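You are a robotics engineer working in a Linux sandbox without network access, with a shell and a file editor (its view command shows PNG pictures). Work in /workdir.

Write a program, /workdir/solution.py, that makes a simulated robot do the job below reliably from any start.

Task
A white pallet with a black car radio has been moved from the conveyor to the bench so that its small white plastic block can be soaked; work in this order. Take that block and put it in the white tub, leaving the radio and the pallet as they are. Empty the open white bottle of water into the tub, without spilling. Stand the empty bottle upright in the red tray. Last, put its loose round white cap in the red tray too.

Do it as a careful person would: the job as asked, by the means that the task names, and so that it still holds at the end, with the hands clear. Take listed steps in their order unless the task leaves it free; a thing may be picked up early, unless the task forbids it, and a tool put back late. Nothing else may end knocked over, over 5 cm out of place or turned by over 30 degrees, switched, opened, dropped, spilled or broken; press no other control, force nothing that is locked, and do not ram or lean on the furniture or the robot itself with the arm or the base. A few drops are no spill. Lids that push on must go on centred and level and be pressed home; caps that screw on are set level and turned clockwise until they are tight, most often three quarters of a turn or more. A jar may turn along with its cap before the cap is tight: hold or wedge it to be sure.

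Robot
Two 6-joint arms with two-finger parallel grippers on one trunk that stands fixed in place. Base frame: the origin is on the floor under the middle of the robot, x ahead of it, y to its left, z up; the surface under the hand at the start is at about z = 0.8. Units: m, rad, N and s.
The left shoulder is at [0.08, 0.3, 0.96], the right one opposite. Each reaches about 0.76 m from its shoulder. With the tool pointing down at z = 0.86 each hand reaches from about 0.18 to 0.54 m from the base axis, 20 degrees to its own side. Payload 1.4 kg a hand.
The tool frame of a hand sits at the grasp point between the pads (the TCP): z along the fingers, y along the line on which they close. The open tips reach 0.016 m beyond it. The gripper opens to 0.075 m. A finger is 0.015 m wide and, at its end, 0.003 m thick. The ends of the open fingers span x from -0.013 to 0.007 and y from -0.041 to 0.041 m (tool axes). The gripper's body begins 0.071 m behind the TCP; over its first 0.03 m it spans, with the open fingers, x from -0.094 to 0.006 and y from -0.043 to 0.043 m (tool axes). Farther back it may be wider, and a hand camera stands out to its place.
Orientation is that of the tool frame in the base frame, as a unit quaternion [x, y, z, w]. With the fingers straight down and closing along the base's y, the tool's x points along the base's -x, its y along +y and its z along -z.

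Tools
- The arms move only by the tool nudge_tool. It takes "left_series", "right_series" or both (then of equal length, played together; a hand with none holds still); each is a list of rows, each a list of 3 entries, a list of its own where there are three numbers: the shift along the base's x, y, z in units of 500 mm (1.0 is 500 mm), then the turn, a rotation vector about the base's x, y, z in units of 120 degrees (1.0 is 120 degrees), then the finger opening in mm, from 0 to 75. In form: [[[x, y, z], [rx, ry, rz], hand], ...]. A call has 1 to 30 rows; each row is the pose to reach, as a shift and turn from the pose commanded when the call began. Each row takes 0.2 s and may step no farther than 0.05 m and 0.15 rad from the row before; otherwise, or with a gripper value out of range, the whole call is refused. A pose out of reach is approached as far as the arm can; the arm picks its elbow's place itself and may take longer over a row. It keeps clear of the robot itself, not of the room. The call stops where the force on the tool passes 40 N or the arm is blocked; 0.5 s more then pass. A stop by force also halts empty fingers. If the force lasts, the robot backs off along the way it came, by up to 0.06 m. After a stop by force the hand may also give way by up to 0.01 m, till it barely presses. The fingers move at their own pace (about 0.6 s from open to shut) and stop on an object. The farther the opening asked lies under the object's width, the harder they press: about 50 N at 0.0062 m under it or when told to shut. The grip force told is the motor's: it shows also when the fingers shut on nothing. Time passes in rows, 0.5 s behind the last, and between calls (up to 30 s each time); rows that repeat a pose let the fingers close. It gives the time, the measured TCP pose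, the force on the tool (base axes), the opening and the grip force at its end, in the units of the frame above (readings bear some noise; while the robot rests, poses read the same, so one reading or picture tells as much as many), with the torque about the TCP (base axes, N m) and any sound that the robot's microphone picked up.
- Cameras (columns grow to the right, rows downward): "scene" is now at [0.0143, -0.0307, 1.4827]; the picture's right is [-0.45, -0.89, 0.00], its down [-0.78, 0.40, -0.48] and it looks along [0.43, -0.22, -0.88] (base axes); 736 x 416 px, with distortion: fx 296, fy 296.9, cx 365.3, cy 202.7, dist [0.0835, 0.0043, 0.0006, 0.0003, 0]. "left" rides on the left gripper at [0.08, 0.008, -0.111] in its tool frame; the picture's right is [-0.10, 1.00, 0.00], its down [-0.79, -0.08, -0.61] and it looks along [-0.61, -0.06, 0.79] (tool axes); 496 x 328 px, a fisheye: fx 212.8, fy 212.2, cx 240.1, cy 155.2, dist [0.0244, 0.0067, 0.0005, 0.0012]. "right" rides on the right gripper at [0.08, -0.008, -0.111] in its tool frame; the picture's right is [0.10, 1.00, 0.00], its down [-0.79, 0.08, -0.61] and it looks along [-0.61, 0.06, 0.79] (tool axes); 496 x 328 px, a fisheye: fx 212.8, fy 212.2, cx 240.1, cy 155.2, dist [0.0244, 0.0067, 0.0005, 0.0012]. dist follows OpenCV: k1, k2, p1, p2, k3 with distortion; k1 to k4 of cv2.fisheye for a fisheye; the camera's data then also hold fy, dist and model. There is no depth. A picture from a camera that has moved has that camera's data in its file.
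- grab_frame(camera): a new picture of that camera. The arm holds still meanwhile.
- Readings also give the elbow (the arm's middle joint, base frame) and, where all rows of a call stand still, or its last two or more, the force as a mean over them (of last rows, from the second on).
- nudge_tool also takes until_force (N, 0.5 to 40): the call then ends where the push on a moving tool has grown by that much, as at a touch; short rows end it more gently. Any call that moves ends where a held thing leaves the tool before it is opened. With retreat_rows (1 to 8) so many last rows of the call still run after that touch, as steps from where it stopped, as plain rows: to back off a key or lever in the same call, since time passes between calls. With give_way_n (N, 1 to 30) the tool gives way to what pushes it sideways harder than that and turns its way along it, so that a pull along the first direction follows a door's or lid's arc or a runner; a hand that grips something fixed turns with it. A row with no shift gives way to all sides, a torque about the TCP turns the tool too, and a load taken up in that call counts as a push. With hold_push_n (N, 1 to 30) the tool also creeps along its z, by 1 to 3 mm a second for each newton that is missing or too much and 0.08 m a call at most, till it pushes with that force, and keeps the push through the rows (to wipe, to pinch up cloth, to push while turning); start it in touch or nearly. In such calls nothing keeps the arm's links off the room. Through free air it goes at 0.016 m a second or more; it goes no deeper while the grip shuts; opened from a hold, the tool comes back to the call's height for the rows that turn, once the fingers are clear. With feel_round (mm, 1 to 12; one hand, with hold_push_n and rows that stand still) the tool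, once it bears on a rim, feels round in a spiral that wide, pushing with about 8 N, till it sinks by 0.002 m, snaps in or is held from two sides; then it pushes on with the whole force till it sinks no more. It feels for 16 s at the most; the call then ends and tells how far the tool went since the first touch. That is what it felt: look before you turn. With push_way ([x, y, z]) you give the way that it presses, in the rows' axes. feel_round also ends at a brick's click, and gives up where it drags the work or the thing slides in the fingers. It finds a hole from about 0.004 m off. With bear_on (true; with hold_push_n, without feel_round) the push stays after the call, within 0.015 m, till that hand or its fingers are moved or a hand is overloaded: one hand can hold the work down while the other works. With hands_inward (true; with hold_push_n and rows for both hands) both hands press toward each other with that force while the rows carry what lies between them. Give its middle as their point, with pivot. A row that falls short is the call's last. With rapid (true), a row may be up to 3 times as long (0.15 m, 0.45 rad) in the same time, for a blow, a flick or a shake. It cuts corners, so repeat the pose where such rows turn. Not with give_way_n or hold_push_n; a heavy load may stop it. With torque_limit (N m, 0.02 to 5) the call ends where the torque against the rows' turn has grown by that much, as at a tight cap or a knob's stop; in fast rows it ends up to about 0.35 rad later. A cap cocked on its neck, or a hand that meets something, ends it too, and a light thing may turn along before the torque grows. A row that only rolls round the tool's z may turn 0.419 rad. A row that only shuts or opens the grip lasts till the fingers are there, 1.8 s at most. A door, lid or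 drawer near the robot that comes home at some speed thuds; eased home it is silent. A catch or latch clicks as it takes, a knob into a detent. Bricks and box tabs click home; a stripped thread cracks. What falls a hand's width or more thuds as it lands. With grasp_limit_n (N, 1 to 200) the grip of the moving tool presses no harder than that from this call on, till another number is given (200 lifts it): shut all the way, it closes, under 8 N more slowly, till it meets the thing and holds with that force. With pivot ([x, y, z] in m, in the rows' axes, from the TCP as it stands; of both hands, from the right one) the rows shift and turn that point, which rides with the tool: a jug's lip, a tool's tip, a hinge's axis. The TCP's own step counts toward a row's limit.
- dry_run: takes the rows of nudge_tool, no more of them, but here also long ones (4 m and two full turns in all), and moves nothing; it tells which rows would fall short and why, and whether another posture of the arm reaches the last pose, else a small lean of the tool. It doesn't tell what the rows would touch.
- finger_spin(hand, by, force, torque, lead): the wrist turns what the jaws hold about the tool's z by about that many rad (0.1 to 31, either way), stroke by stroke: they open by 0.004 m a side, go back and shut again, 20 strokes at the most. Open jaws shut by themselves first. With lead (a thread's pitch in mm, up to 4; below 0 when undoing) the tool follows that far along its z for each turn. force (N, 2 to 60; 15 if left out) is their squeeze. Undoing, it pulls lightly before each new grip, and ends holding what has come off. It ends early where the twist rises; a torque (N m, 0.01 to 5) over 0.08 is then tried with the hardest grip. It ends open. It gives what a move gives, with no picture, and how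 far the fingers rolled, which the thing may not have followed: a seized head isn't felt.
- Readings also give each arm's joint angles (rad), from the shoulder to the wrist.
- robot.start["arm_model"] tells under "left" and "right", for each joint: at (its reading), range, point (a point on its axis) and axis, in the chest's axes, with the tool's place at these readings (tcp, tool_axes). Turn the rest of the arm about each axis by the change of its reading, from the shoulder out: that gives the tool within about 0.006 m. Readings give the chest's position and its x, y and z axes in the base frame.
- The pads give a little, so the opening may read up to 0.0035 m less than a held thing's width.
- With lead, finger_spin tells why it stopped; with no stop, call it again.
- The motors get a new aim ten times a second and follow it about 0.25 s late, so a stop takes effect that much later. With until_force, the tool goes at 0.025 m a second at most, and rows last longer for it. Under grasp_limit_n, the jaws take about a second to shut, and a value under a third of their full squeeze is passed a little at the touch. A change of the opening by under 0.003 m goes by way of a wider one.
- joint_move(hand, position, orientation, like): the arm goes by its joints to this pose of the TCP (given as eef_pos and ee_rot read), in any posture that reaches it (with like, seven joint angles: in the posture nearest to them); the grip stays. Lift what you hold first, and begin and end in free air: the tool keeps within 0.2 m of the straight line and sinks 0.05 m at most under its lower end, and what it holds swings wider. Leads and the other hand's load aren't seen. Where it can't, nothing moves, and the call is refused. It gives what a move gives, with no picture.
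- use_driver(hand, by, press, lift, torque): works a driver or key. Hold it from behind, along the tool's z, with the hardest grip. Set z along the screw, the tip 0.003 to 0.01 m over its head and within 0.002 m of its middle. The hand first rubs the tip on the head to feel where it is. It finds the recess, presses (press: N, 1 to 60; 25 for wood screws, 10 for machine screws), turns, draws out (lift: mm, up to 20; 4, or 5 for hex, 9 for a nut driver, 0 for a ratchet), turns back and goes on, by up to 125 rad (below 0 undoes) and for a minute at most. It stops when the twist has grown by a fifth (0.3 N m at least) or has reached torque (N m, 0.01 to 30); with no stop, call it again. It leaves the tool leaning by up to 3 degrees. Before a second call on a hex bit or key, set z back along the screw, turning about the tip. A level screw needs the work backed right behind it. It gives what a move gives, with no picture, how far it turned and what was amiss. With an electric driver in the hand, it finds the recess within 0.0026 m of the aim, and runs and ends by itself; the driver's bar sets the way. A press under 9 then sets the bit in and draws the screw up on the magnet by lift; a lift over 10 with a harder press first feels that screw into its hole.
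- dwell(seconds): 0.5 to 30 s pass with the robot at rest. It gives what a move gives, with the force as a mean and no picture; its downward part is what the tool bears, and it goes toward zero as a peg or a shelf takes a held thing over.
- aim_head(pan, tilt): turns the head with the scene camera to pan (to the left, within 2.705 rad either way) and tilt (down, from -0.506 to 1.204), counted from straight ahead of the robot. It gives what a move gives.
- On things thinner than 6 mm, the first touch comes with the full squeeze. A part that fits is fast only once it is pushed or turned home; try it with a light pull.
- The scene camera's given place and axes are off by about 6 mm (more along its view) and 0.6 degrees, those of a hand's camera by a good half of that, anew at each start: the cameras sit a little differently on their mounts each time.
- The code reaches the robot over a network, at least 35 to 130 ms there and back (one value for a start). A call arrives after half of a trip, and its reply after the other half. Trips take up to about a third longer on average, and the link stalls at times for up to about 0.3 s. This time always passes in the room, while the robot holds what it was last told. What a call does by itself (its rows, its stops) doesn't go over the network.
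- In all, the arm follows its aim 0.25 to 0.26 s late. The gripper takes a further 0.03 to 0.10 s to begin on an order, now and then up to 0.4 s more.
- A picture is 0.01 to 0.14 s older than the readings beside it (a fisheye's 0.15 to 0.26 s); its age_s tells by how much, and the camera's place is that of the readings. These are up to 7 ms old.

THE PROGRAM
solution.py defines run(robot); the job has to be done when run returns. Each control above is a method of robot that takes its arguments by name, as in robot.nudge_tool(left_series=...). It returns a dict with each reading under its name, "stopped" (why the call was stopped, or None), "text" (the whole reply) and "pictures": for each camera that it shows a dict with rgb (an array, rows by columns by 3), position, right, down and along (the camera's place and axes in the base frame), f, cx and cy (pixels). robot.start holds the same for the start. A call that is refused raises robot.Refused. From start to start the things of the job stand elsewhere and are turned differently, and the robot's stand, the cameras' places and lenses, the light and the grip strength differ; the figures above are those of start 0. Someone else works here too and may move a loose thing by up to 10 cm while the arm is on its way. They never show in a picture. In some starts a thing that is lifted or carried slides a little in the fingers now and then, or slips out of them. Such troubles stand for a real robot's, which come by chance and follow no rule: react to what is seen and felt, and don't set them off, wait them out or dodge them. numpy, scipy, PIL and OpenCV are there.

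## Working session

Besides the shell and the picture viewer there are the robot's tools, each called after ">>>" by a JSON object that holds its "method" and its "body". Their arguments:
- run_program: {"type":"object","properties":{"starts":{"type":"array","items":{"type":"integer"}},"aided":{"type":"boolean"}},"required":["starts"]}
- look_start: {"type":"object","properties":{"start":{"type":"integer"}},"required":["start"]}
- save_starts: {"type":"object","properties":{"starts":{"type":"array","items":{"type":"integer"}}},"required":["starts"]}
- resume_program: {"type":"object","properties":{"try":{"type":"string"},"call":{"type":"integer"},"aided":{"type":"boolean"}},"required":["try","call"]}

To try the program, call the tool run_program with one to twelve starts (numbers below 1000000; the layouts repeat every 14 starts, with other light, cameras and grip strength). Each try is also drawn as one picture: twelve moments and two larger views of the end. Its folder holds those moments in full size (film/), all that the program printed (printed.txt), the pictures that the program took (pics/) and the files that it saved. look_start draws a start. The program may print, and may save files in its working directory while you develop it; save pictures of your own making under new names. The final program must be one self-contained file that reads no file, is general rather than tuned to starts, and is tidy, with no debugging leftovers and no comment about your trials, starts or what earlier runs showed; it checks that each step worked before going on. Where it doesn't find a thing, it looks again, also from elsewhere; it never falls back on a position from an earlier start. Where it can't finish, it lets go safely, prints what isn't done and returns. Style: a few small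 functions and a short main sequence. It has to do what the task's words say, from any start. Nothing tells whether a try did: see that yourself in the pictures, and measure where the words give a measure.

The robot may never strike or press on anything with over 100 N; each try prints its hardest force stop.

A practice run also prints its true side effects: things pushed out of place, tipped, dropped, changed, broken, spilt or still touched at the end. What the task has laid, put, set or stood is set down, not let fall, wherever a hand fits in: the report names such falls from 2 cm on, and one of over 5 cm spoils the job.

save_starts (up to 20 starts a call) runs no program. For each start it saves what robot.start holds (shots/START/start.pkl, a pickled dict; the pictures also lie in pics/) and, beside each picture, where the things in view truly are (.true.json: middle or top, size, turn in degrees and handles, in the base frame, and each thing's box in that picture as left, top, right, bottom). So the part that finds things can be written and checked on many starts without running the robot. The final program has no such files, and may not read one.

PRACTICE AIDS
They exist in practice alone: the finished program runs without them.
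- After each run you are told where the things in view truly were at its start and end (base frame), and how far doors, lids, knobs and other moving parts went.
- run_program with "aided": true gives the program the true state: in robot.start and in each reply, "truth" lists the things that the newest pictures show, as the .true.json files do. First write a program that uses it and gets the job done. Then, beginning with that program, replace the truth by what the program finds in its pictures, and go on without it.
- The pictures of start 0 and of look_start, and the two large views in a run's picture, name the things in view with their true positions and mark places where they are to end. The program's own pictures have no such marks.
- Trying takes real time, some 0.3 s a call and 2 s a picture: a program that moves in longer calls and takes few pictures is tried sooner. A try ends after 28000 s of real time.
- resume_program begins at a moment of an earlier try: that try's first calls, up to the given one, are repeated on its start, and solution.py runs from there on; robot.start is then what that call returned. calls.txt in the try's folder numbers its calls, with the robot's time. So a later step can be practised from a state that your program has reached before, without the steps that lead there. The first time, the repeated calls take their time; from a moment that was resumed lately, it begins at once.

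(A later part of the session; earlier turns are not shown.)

>>> {"method": "run_program", "body": {"starts": [133,134,135,136,137,138,139]}}

```text
start 133: the program ran to its end; ended at 267 s after 131 calls; force stops 0; side effects: none; picture: runs/031_start133/film.png
truly, at the start (base frame, m): small white edge block middle [0.472, 0.142, 0.809], turned -90.0 degrees; sponge tub middle [0.515, -0.066, 0.82], turned -177.0 degrees; rinse water bottle middle [0.558, -0.188, 0.874], turned -48.0 degrees; reject tray top [0.475, -0.348, 0.804], turned -155.0 degrees; lid middle [0.4, 0.01, 0.808], turned -90.0 degrees; reject tray middle [0.475, -0.348, 0.827], turned -155.0 degrees; radio volume knob middle [0.52, 0.248, 0.855], turned to 0.0 degrees (shut 0.0, open 270.0); radio mute key middle [0.532, 0.256, 0.888], slid to -0.0 (shut 0.0, open 0.001); radio aux key middle [0.534, 0.256, 0.904], slid to -0.0 (shut 0.0, open 0.001); radio test key middle [0.53, 0.237, 0.888], slid to -0.0 (shut 0.0, open 0.001); radio fm key middle [0.536, 0.256, 0.92], slid to -0.0 (shut 0.0, open 0.001); radio disc key middle [0.532, 0.237, 0.904], slid to -0.0 (shut 0.0, open 0.001); radio am key middle [0.534, 0.237, 0.92], slid to -0.0 (shut 0.0, open 0.001); radio lower left soft key middle [0.527, 0.211, 0.881], slid to -0.0 (shut 0.0, open 0.001); radio power key middle [0.538, 0.246, 0.936], slid to -0.0 (shut 0.0, open 0.001); radio upper left soft key middle [0.53, 0.211, 0.902], slid to -0.0 (shut 0.0, open 0.001)
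truly, at the end (base frame, m): small white edge block middle [0.526, -0.07, 0.813], turned -164.0 degrees; sponge tub middle [0.515, -0.066, 0.82], turned -177.0 degrees; rinse water bottle middle [0.498, -0.378, 0.878], turned 23.0 degrees; reject tray top [0.475, -0.348, 0.804], turned -155.0 degrees; lid middle [0.481, -0.329, 0.812], turned -129.0 degrees; reject tray middle [0.475, -0.348, 0.827], turned -155.0 degrees; blue print button middle [0.434, 0.68, 0.877], slid to -0.0 (shut 0.0, open 0.002); printer lid middle [0.51, 0.71, 0.882], turned to -0.0 degrees (shut 0.0, open 110.0); label printer middle [0.476, 0.71, 0.839], turned -90.0 degrees; marker pen middle [0.405, 0.835, 0.809], turned -20.0 degrees; radio fm key middle [0.536, 0.256, 0.92], slid to -0.0 (shut 0.0, open 0.001); radio power key middle [0.538, 0.246, 0.936], slid to -0.0 (shut 0.0, open 0.001); radio aux key middle [0.534, 0.256, 0.904], slid to -0.0 (shut 0.0, open 0.001); radio mute key middle [0.532, 0.256, 0.888], slid to -0.0 (shut 0.0, open 0.001); sponge middle [0.63, 0.515, 0.816]; radio am key middle [0.534, 0.237, 0.92], slid to -0.0 (shut 0.0, open 0.001)
truly, parts that move: radio volume knob turns from 0 (shut) to 270 (open) degrees: 0 at the start, 0 to 0 on the way, 0 at the end; radio mute key slides from 0 (shut) to 1 (open) mm: -0 at the start, -0 to -0 on the way, -0 at the end; radio aux key slides from 0 (shut) to 1 (open) mm: -0 at the start, -0 to -0 on the way, -0 at the end; radio test key slides from 0 (shut) to 1 (open) mm: -0 at the start, -0 to -0 on the way, -0 at the end; radio fm key slides from 0 (shut) to 1 (open) mm: -0 at the start, -0 to -0 on the way, -0 at the end; radio disc key slides from 0 (shut) to 1 (open) mm: -0 at the start, -0 to -0 on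 the way, -0 at the end; radio am key slides from 0 (shut) to 1 (open) mm: -0 at the start, -0 to -0 on the way, -0 at the end; radio lower left soft key slides from 0 (shut) to 1 (open) mm: -0 at the start, -0 to -0 on the way, -0 at the end
Done.

start 134: the program ran to its end; ended at 301 s after 142 calls; force stops 0; side effects: none; picture: runs/031_start134/film.png
truly, at the start (base frame, m): small white edge block middle [0.522, 0.242, 0.809], turned -90.0 degrees; sponge tub middle [0.57, 0.02, 0.82], turned 0.0 degrees; rinse water bottle middle [0.621, -0.072, 0.874], turned 172.0 degrees; reject tray top [0.509, -0.214, 0.804], turned 105.0 degrees; lid middle [0.45, 0.11, 0.808], turned -90.0 degrees; reject tray middle [0.509, -0.214, 0.827], turned 105.0 degrees; radio lower left soft key middle [0.577, 0.311, 0.881], slid to -0.0 (shut 0.0, open 0.001); radio back key middle [0.571, 0.276, 0.844], slid to -0.0 (shut 0.0, open 0.001); radio volume knob middle [0.57, 0.348, 0.855], turned to 0.0 degrees (shut 0.0, open 270.0); radio upper left soft key middle [0.58, 0.311, 0.902], slid to -0.0 (shut 0.0, open 0.001); radio seek key middle [0.57, 0.25, 0.844], slid to -0.0 (shut 0.0, open 0.001); radio test key middle [0.58, 0.337, 0.888], slid to -0.0 (shut 0.0, open 0.001); radio disc key middle [0.582, 0.337, 0.904], slid to -0.0 (shut 0.0, open 0.001); radio mute key middle [0.582, 0.356, 0.888], slid to -0.0 (shut 0.0, open 0.001); radio am key middle [0.584, 0.337, 0.92], slid to -0.0 (shut 0.0, open 0.001); radio tone key middle [0.571, 0.224, 0.844], slid to -0.0 (shut 0.0, open 0.001)
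truly, at the end (base frame, m): small white edge block middle [0.575, 0.023, 0.813], turned -149.0 degrees; sponge tub middle [0.57, 0.02, 0.82], turned 0.0 degrees; rinse water bottle middle [0.55, -0.212, 0.878], turned -164.0 degrees; reject tray top [0.509, -0.214, 0.804], turned 105.0 degrees; lid middle [0.496, -0.232, 0.812], turned -133.0 degrees; reject tray middle [0.509, -0.214, 0.827], turned 105.0 degrees; radio fm key middle [0.586, 0.356, 0.92], slid to -0.0 (shut 0.0, open 0.001); radio power key middle [0.588, 0.346, 0.936], slid to -0.0 (shut 0.0, open 0.001); radio aux key middle [0.584, 0.356, 0.904], slid to -0.0 (shut 0.0, open 0.001); radio am key middle [0.584, 0.337, 0.92], slid to -0.0 (shut 0.0, open 0.001); radio mute key middle [0.582, 0.356, 0.888], slid to -0.0 (shut 0.0, open 0.001); radio disc key middle [0.582, 0.337, 0.904], slid to -0.0 (shut 0.0, open 0.001); radio test key middle [0.58, 0.337, 0.888], slid to -0.0 (shut 0.0, open 0.001); radio volume knob middle [0.57, 0.348, 0.855], turned to 0.0 degrees (shut 0.0, open 270.0); radio upper left soft key middle [0.58, 0.311, 0.902], slid to -0.0 (shut 0.0, open 0.001); radio lower left soft key middle [0.577, 0.311, 0.881], slid to -0.0 (shut 0.0, open 0.001)
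truly, parts that move: radio lower left soft key slides from 0 (shut) to 1 (open) mm: -0 at the start, -0 to -0 on the way, -0 at the end; radio back key slides from 0 (shut) to 1 (open) mm: -0 at the start, -0 to -0 on the way, -0 at the end; radio volume knob turns from 0 (shut) to 270 (open) degrees: 0 at the start, 0 to 0 on the way, 0 at the end; radio upper left soft key slides from 0 (shut) to 1 (open) mm: -0 at the start, -0 to -0 on the way, -0 at the end; radio seek key slides from 0 (shut) to 1 (open) mm: -0 at the start, -0 to -0 on the way, -0 at the end; radio test key slides from 0 (shut) to 1 (open) mm: -0 at the start, -0 to -0 on the way, -0 at the end; radio disc key slides from 0 (shut) to 1 (open) mm: -0 at the start, -0 to -0 on the way, -0 at the end; radio mute key slides from 0 (shut) to 1 (open) mm: -0 at the start, -0 to -0 on the way, -0 at the end
the block is not where it was
Done.

start 135: the program ran to its end; ended at 262 s after 126 calls; force stops 0; side effects: none; picture: runs/031_start135/film.png
truly, at the start (base frame, m): small white edge block middle [0.522, 0.142, 0.809], turned -90.0 degrees; sponge tub middle [0.525, -0.126, 0.82], turned -106.0 degrees; rinse water bottle middle [0.718, -0.09, 0.874], turned -176.0 degrees; reject tray top [0.459, -0.317, 0.804], turned 143.0 degrees; lid middle [0.45, 0.01, 0.808], turned -90.0 degrees; reject tray middle [0.459, -0.317, 0.827], turned 143.0 degrees; radio volume knob middle [0.57, 0.248, 0.855], turned to 0.0 degrees (shut 0.0, open 270.0); radio mute key middle [0.582, 0.256, 0.888], slid to -0.0 (shut 0.0, open 0.001); radio aux key middle [0.584, 0.256, 0.904], slid to -0.0 (shut 0.0, open 0.001); radio test key middle [0.58, 0.237, 0.888], slid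 to -0.0 (shut 0.0, open 0.001); radio disc key middle [0.582, 0.237, 0.904], slid to -0.0 (shut 0.0, open 0.001); radio fm key middle [0.586, 0.256, 0.92], slid to -0.0 (shut 0.0, open 0.001); radio lower left soft key middle [0.577, 0.211, 0.881], slid to -0.0 (shut 0.0, open 0.001); radio am key middle [0.584, 0.237, 0.92], slid to -0.0 (shut 0.0, open 0.001); radio upper left soft key middle [0.58, 0.211, 0.902], slid to -0.0 (shut 0.0, open 0.001); radio power key middle [0.588, 0.246, 0.936], slid to -0.0 (shut 0.0, open 0.001)
truly, at the end (base frame, m): small white edge block middle [0.537, -0.133, 0.813], turned -112.0 degrees; sponge tub middle [0.525, -0.126, 0.82], turned -106.0 degrees; rinse water bottle middle [0.474, -0.292, 0.878], turned 59.0 degrees; reject tray top [0.459, -0.317, 0.804], turned 143.0 degrees; lid middle [0.446, -0.336, 0.812], turned -32.0 degrees; reject tray middle [0.459, -0.317, 0.827], turned 143.0 degrees; blue print button middle [0.484, 0.68, 0.877], slid to -0.0 (shut 0.0, open 0.002); label printer middle [0.526, 0.71, 0.839], turned -90.0 degrees; printer lid middle [0.56, 0.71, 0.882], turned to -0.0 degrees (shut 0.0, open 110.0); marker pen middle [0.455, 0.835, 0.809], turned -20.0 degrees; radio fm key middle [0.586, 0.256, 0.92], slid to -0.0 (shut 0.0, open 0.001); radio power key middle [0.588, 0.246, 0.936], slid to -0.0 (shut 0.0, open 0.001); radio aux key middle [0.584, 0.256, 0.904], slid to -0.0 (shut 0.0, open 0.001); radio mute key middle [0.582, 0.256, 0.888], slid to -0.0 (shut 0.0, open 0.001); sponge middle [0.68, 0.515, 0.816]; radio am key middle [0.584, 0.237, 0.92], slid to -0.0 (shut 0.0, open 0.001)
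truly, parts that move: radio volume knob turns from 0 (shut) to 270 (open) degrees: 0 at the start, 0 to 0 on the way, 0 at the end; radio mute key slides from 0 (shut) to 1 (open) mm: -0 at the start, -0 to -0 on the way, -0 at the end; radio aux key slides from 0 (shut) to 1 (open) mm: -0 at the start, -0 to -0 on the way, -0 at the end; radio test key slides from 0 (shut) to 1 (open) mm: -0 at the start, -0 to -0 on the way, -0 at the end; radio disc key slides from 0 (shut) to 1 (open) mm: -0 at the start, -0 to -0 on the way, -0 at the end; radio fm key slides from 0 (shut) to 1 (open) mm: -0 at the start, -0 to -0 on the way, -0 at the end; radio lower left soft key slides from 0 (shut) to 1 (open) mm: -0 at the start, -0 to -0 on the way, -0 at the end; radio am key slides from 0 (shut) to 1 (open) mm: -0 at the start, -0 to -0 on the way, -0 at the end
Done.

start 136: the program ran to its end; ended at 262 s after 126 calls; force stops 0; side effects: none; picture: runs/031_start136/film.png
truly, at the start (base frame, m): small white edge block middle [0.472, 0.292, 0.809], turned -90.0 degrees; sponge tub middle [0.427, 0.07, 0.82], turned 4.0 degrees; rinse water bottle middle [0.678, 0.04, 0.874], turned 1.0 degrees; reject tray top [0.456, -0.181, 0.804], turned 105.0 degrees; lid middle [0.4, 0.16, 0.808], turned -90.0 degrees; reject tray middle [0.456, -0.181, 0.827], turned 105.0 degrees; electric screwdriver middle [0.617, -0.207, 0.831], turned -90.0 degrees; screwdriver direction slider middle [0.617, -0.17, 0.853], slid to 0.0 (shut 0.0, open 0.009); radio volume knob middle [0.52, 0.398, 0.855], turned to 0.0 degrees (shut 0.0, open 270.0); radio mute key middle [0.532, 0.406, 0.888], slid to -0.0 (shut 0.0, open 0.001); radio aux key middle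 [0.534, 0.406, 0.904], slid to -0.0 (shut 0.0, open 0.001); radio fm key middle [0.536, 0.406, 0.92], slid to -0.0 (shut 0.0, open 0.001); radio test key middle [0.53, 0.387, 0.888], slid to -0.0 (shut 0.0, open 0.001); radio disc key middle [0.532, 0.387, 0.904], slid to -0.0 (shut 0.0, open 0.001); radio power key middle [0.538, 0.396, 0.936], slid to -0.0 (shut 0.0, open 0.001); radio am key middle [0.534, 0.387, 0.92], slid to -0.0 (shut 0.0, open 0.001)
truly, at the end (base frame, m): sponge tub middle [0.427, 0.07, 0.82], turned 4.0 degrees; rinse water bottle middle [0.498, -0.178, 0.878], turned 23.0 degrees; reject tray top [0.456, -0.181, 0.804], turned 105.0 degrees; lid middle [0.438, -0.19, 0.812], turned -86.0 degrees; reject tray middle [0.456, -0.181, 0.827], turned 105.0 degrees; radio power key middle [0.538, 0.396, 0.936], slid to -0.0 (shut 0.0, open 0.001); radio fm key middle [0.536, 0.406, 0.92], slid to -0.0 (shut 0.0, open 0.001); radio aux key middle [0.534, 0.406, 0.904], slid to -0.0 (shut 0.0, open 0.001); radio am key middle [0.534, 0.387, 0.92], slid to -0.0 (shut 0.0, open 0.001); radio mute key middle [0.532, 0.406, 0.888], slid to -0.0 (shut 0.0, open 0.001); radio disc key middle [0.532, 0.387, 0.904], slid to -0.0 (shut 0.0, open 0.001); radio test key middle [0.53, 0.387, 0.888], slid to -0.0 (shut 0.0, open 0.001); radio volume knob middle [0.52, 0.398, 0.855], turned to 0.0 degrees (shut 0.0, open 270.0); radio upper left soft key middle [0.53, 0.361, 0.902], slid to -0.0 (shut 0.0, open 0.001); radio lower left soft key middle [0.527, 0.361, 0.881], slid to -0.0 (shut 0.0, open 0.001); radio back key middle [0.521, 0.326, 0.844], slid to -0.0 (shut 0.0, open 0.001)
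truly, parts that move: screwdriver direction slider slides from 0 (shut) to 9 (open) mm: 0 at the start, 0 to 0 on the way, 0 at the end; radio volume knob turns from 0 (shut) to 270 (open) degrees: 0 at the start, 0 to 0 on the way, 0 at the end; radio mute key slides from 0 (shut) to 1 (open) mm: -0 at the start, -0 to -0 on the way, -0 at the end; radio aux key slides from 0 (shut) to 1 (open) mm: -0 at the start, -0 to -0 on the way, -0 at the end; radio fm key slides from 0 (shut) to 1 (open) mm: -0 at the start, -0 to -0 on the way, -0 at the end; radio test key slides from 0 (shut) to 1 (open) mm: -0 at the start, -0 to -0 on the way, -0 at the end; radio disc key slides from 0 (shut) to 1 (open) mm: -0 at the start, -0 to -0 on the way, -0 at the end; radio power key slides from 0 (shut) to 1 (open) mm: -0 at the start, -0 to -0 on the way, -0 at the end
Done.

start 137: the program ran to its end; ended at 354 s after 174 calls; force stops 0; side effects: none; picture: runs/031_start137/film.png
truly, at the start (base frame, m): small white edge block middle [0.522, 0.192, 0.809], turned -90.0 degrees; sponge tub middle [0.57, -0.03, 0.82], turned 0.0 degrees; rinse water bottle middle [0.696, -0.045, 0.874], turned 45.0 degrees; reject tray top [0.489, -0.266, 0.804], turned 17.0 degrees; lid middle [0.45, 0.06, 0.808], turned -90.0 degrees; reject tray middle [0.489, -0.266, 0.827], turned 17.0 degrees; radio volume knob middle [0.57, 0.298, 0.855], turned to 0.0 degrees (shut 0.0, open 270.0); radio test key middle [0.58, 0.287, 0.888], slid to -0.0 (shut 0.0, open 0.001); radio lower left soft key middle [0.577, 0.261, 0.881], slid to -0.0 (shut 0.0, open 0.001); radio mute key middle [0.582, 0.306, 0.888], slid to -0.0 (shut 0.0, open 0.001); radio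 disc key middle [0.582, 0.287, 0.904], slid to -0.0 (shut 0.0, open 0.001); radio upper left soft key middle [0.58, 0.261, 0.902], slid to -0.0 (shut 0.0, open 0.001); radio aux key middle [0.584, 0.306, 0.904], slid to -0.0 (shut 0.0, open 0.001); radio am key middle [0.584, 0.287, 0.92], slid to -0.0 (shut 0.0, open 0.001); radio back key middle [0.571, 0.226, 0.844], slid to -0.0 (shut 0.0, open 0.001); radio fm key middle [0.586, 0.306, 0.92], slid to -0.0 (shut 0.0, open 0.001)
truly, at the end (base frame, m): small white edge block middle [0.582, -0.034, 0.813], turned -159.0 degrees; sponge tub middle [0.57, -0.03, 0.82], turned 0.0 degrees; rinse water bottle middle [0.515, -0.291, 0.878], turned 71.0 degrees; reject tray top [0.488, -0.266, 0.804], turned 17.0 degrees; lid middle [0.496, -0.235, 0.812], turned -155.0 degrees; reject tray middle [0.488, -0.266, 0.827], turned 17.0 degrees; radio fm key middle [0.586, 0.306, 0.92], slid to -0.0 (shut 0.0, open 0.001); radio power key middle [0.588, 0.296, 0.936], slid to -0.0 (shut 0.0, open 0.001); printer lid middle [0.56, 0.76, 0.882], turned to -0.0 degrees (shut 0.0, open 110.0); label printer middle [0.526, 0.76, 0.839], turned -90.0 degrees; radio aux key middle [0.584, 0.306, 0.904], slid to -0.0 (shut 0.0, open 0.001); radio mute key middle [0.582, 0.306, 0.888], slid to -0.0 (shut 0.0, open 0.001); radio am key middle [0.584, 0.287, 0.92], slid to -0.0 (shut 0.0, open 0.001); radio disc key middle [0.582, 0.287, 0.904], slid to -0.0 (shut 0.0, open 0.001); radio test key middle [0.58, 0.287, 0.888], slid to -0.0 (shut 0.0, open 0.001); radio volume knob middle [0.57, 0.298, 0.855], turned to 0.0 degrees (shut 0.0, open 270.0)
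truly, parts that move: radio volume knob turns from 0 (shut) to 270 (open) degrees: 0 at the start, 0 to 0 on the way, 0 at the end; radio test key slides from 0 (shut) to 1 (open) mm: -0 at the start, -0 to -0 on the way, -0 at the end; radio lower left soft key slides from 0 (shut) to 1 (open) mm: -0 at the start, -0 to -0 on the way, -0 at the end; radio mute key slides from 0 (shut) to 1 (open) mm: -0 at the start, -0 to -0 on the way, -0 at the end; radio disc key slides from 0 (shut) to 1 (open) mm: -0 at the start, -0 to -0 on the way, -0 at the end; radio upper left soft key slides from 0 (shut) to 1 (open) mm: -0 at the start, -0 to -0 on the way, -0 at the end; radio aux key slides from 0 (shut) to 1 (open) mm: -0 at the start, -0 to -0 on the way, -0 at the end; radio am key slides from 0 (shut) to 1 (open) mm: -0 at the start, -0 to -0 on the way, -0 at the end
the block is not where it was
the bottle is not where it was
the tub is not where it was
Done.

start 138: the program ran to its end; ended at 272 s after 129 calls; force stops 0; side effects: none; picture: runs/031_start138/film.png
truly, at the start (base frame, m): small white edge block middle [0.472, 0.192, 0.809], turned -90.0 degrees; sponge tub middle [0.494, -0.045, 0.82], turned 178.0 degrees; rinse water bottle middle [0.68, -0.056, 0.874], turned 162.0 degrees; reject tray top [0.413, -0.249, 0.804], turned -14.0 degrees; lid middle [0.4, 0.06, 0.808], turned -90.0 degrees; reject tray middle [0.413, -0.249, 0.827], turned -14.0 degrees; radio volume knob middle [0.52, 0.298, 0.855], turned to 0.0 degrees (shut 0.0, open 270.0); radio test key middle [0.53, 0.287, 0.888], slid to -0.0 (shut 0.0, open 0.001); radio lower left soft key middle [0.527, 0.261, 0.881], slid to -0.0 (shut 0.0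, open 0.001); radio am key middle [0.534, 0.287, 0.92], slid to -0.0 (shut 0.0, open 0.001); radio back key middle [0.521, 0.226, 0.844], slid to -0.0 (shut 0.0, open 0.001); radio power key middle [0.538, 0.296, 0.936], slid to -0.0 (shut 0.0, open 0.001); radio seek key middle [0.52, 0.2, 0.844], slid to -0.0 (shut 0.0, open 0.001); radio tone key middle [0.521, 0.174, 0.844], slid to -0.0 (shut 0.0, open 0.001); radio lower right soft key middle [0.527, 0.138, 0.881], slid to -0.0 (shut 0.0, open 0.001); radio upper right soft key middle [0.53, 0.138, 0.902], slid to -0.0 (shut 0.0, open 0.001)
truly, at the end (base frame, m): small white edge block middle [0.501, -0.042, 0.813], turned -175.0 degrees; sponge tub middle [0.494, -0.045, 0.82], turned 178.0 degrees; rinse water bottle middle [0.429, -0.22, 0.878], turned 72.0 degrees; reject tray top [0.413, -0.249, 0.804], turned -14.0 degrees; lid middle [0.416, -0.275, 0.812], turned -40.0 degrees; reject tray middle [0.413, -0.249, 0.827], turned -14.0 degrees; printer lid middle [0.51, 0.76, 0.882], turned to -0.0 degrees (shut 0.0, open 110.0); label printer middle [0.476, 0.76, 0.839], turned -90.0 degrees; radio fm key middle [0.536, 0.306, 0.92], slid to -0.0 (shut 0.0, open 0.001); radio power key middle [0.538, 0.296, 0.936], slid to -0.0 (shut 0.0, open 0.001); radio aux key middle [0.534, 0.306, 0.904], slid to -0.0 (shut 0.0, open 0.001); radio mute key middle [0.532, 0.306, 0.888], slid to -0.0 (shut 0.0, open 0.001); radio am key middle [0.534, 0.287, 0.92], slid to -0.0 (shut 0.0, open 0.001); radio disc key middle [0.532, 0.287, 0.904], slid to -0.0 (shut 0.0, open 0.001); radio test key middle [0.53, 0.287, 0.888], slid to -0.0 (shut 0.0, open 0.001); radio volume knob middle [0.52, 0.298, 0.855],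 turned to 0.0 degrees (shut 0.0, open 270.0)
truly, parts that move: radio volume knob turns from 0 (shut) to 270 (open) degrees: 0 at the start, 0 to 0 on the way, 0 at the end; radio test key slides from 0 (shut) to 1 (open) mm: -0 at the start, -0 to -0 on the way, -0 at the end; radio lower left soft key slides from 0 (shut) to 1 (open) mm: -0 at the start, -0 to -0 on the way, -0 at the end; radio am key slides from 0 (shut) to 1 (open) mm: -0 at the start, -0 to -0 on the way, -0 at the end; radio back key slides from 0 (shut) to 1 (open) mm: -0 at the start, -0 to -0 on the way, -0 at the end; radio power key slides from 0 (shut) to 1 (open) mm: -0 at the start, -0 to -0 on the way, -0 at the end; radio seek key slides from 0 (shut) to 1 (open) mm: -0 at the start, -0 to -0 on the way, -0 at the end; radio tone key slides from 0 (shut) to 1 (open) mm: -0 at the start, -0 to -0 on the way, -0 at the end
Done.

start 139: the program ran to its end; ended at 281 s after 134 calls; force stops 0; side effects: none; picture: runs/031_start139/film.png
truly, at the start (base frame, m): small white edge block middle [0.522, 0.242, 0.809], turned -90.0 degrees; sponge tub middle [0.559, 0.018, 0.82], turned 7.0 degrees; rinse water bottle middle [0.62, -0.095, 0.874], turned 170.0 degrees; reject tray top [0.456, -0.195, 0.804], turned -43.0 degrees; lid middle [0.45, 0.11, 0.808], turned -90.0 degrees; reject tray middle [0.456, -0.195, 0.827], turned -43.0 degrees; radio lower left soft key middle [0.577, 0.311, 0.881], slid to -0.0 (shut 0.0, open 0.001); radio back key middle [0.571, 0.276, 0.844], slid to -0.0 (shut 0.0, open 0.001); radio volume knob middle [0.57, 0.348, 0.855], turned to 0.0 degrees (shut 0.0, open 270.0); radio upper left soft key middle [0.58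, 0.311, 0.902], slid to -0.0 (shut 0.0, open 0.001); radio test key middle [0.58, 0.337, 0.888], slid to -0.0 (shut 0.0, open 0.001); radio seek key middle [0.57, 0.25, 0.844], slid to -0.0 (shut 0.0, open 0.001); radio disc key middle [0.582, 0.337, 0.904], slid to -0.0 (shut 0.0, open 0.001); radio mute key middle [0.582, 0.356, 0.888], slid to -0.0 (shut 0.0, open 0.001); radio am key middle [0.584, 0.337, 0.92], slid to -0.0 (shut 0.0, open 0.001); radio aux key middle [0.584, 0.356, 0.904], slid to -0.0 (shut 0.0, open 0.001)
truly, at the end (base frame, m): small white edge block middle [0.576, 0.019, 0.813], turned -163.0 degrees; sponge tub middle [0.559, 0.018, 0.82], turned 7.0 degrees; rinse water bottle middle [0.475, -0.165, 0.878], turned -141.0 degrees; reject tray top [0.456, -0.195, 0.804], turned -43.0 degrees; lid middle [0.435, -0.206, 0.812], turned -44.0 degrees; reject tray middle [0.456, -0.195, 0.827], turned -43.0 degrees; radio fm key middle [0.586, 0.356, 0.92], slid to -0.0 (shut 0.0, open 0.001); radio power key middle [0.588, 0.346, 0.936], slid to -0.0 (shut 0.0, open 0.001); radio aux key middle [0.584, 0.356, 0.904], slid to -0.0 (shut 0.0, open 0.001); radio am key middle [0.584, 0.337, 0.92], slid to -0.0 (shut 0.0, open 0.001); radio mute key middle [0.582, 0.356, 0.888], slid to -0.0 (shut 0.0, open 0.001); radio disc key middle [0.582, 0.337, 0.904], slid to -0.0 (shut 0.0, open 0.001); radio test key middle [0.58, 0.337, 0.888], slid to -0.0 (shut 0.0, open 0.001); radio volume knob middle [0.57, 0.348, 0.855], turned to 0.0 degrees (shut 0.0, open 270.0); radio upper left soft key middle [0.58, 0.311, 0.902], slid to -0.0 (shut 0.0, open 0.001); radio lower left soft key middle [0.577, 0.311, 0.881], slid to -0.0 (shut 0.0, open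 0.001)
truly, parts that move: radio lower left soft key slides from 0 (shut) to 1 (open) mm: -0 at the start, -0 to -0 on the way, -0 at the end; radio back key slides from 0 (shut) to 1 (open) mm: -0 at the start, -0 to -0 on the way, -0 at the end; radio volume knob turns from 0 (shut) to 270 (open) degrees: 0 at the start, 0 to 0 on the way, 0 at the end; radio upper left soft key slides from 0 (shut) to 1 (open) mm: -0 at the start, -0 to -0 on the way, -0 at the end; radio test key slides from 0 (shut) to 1 (open) mm: -0 at the start, -0 to -0 on the way, -0 at the end; radio seek key slides from 0 (shut) to 1 (open) mm: -0 at the start, -0 to -0 on the way, -0 at the end; radio disc key slides from 0 (shut) to 1 (open) mm: -0 at the start, -0 to -0 on the way, -0 at the end; radio mute key slides from 0 (shut) to 1 (open) mm: -0 at the start, -0 to -0 on the way, -0 at the end
Done.
```

```bash
cd /workdir && cmp solution.py solution_final3.py && echo same && cat > ends2.py <<'EOF'
import sys,glob,cv2,numpy as np
tiles=[]
for d in sorted(x for p in sys.argv[2:] for x in glob.glob('runs/'+p)):
    f=sorted(glob.glob(d+'/pics/*_scene.png'))[-1]; im=cv2.imread(f)
    t=cv2.resize(im[125:275,265:525],None,fx=1.9,fy=1.9,interpolation=cv2.INTER_CUBIC)
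    cv2.putText(t,d.split('start')[1],(4,20),0,.7,(0,255,255),2); tiles.append(t)
while len(tiles)%3: tiles.append(0*tiles[0])
cv2.imwrite(sys.argv[1],np.vstack([np.hstack(tiles[i:i+3]) for i in range(0,len(tiles),3)]))
EOF
python3 ends2.py v/x.png '031*'; for d in runs/031*; do echo $d: $(tr '\n' ';' < $d/printed.txt); done
```

```text
same
runs/031_start133: Done.;
runs/031_start134: the block is not where it was;Done.;
runs/031_start135: Done.;
runs/031_start136: Done.;
runs/031_start137: the block is not where it was;the bottle is not where it was;the tub is not where it was;Done.;
runs/031_start138: Done.;
runs/031_start139: Done.;
```

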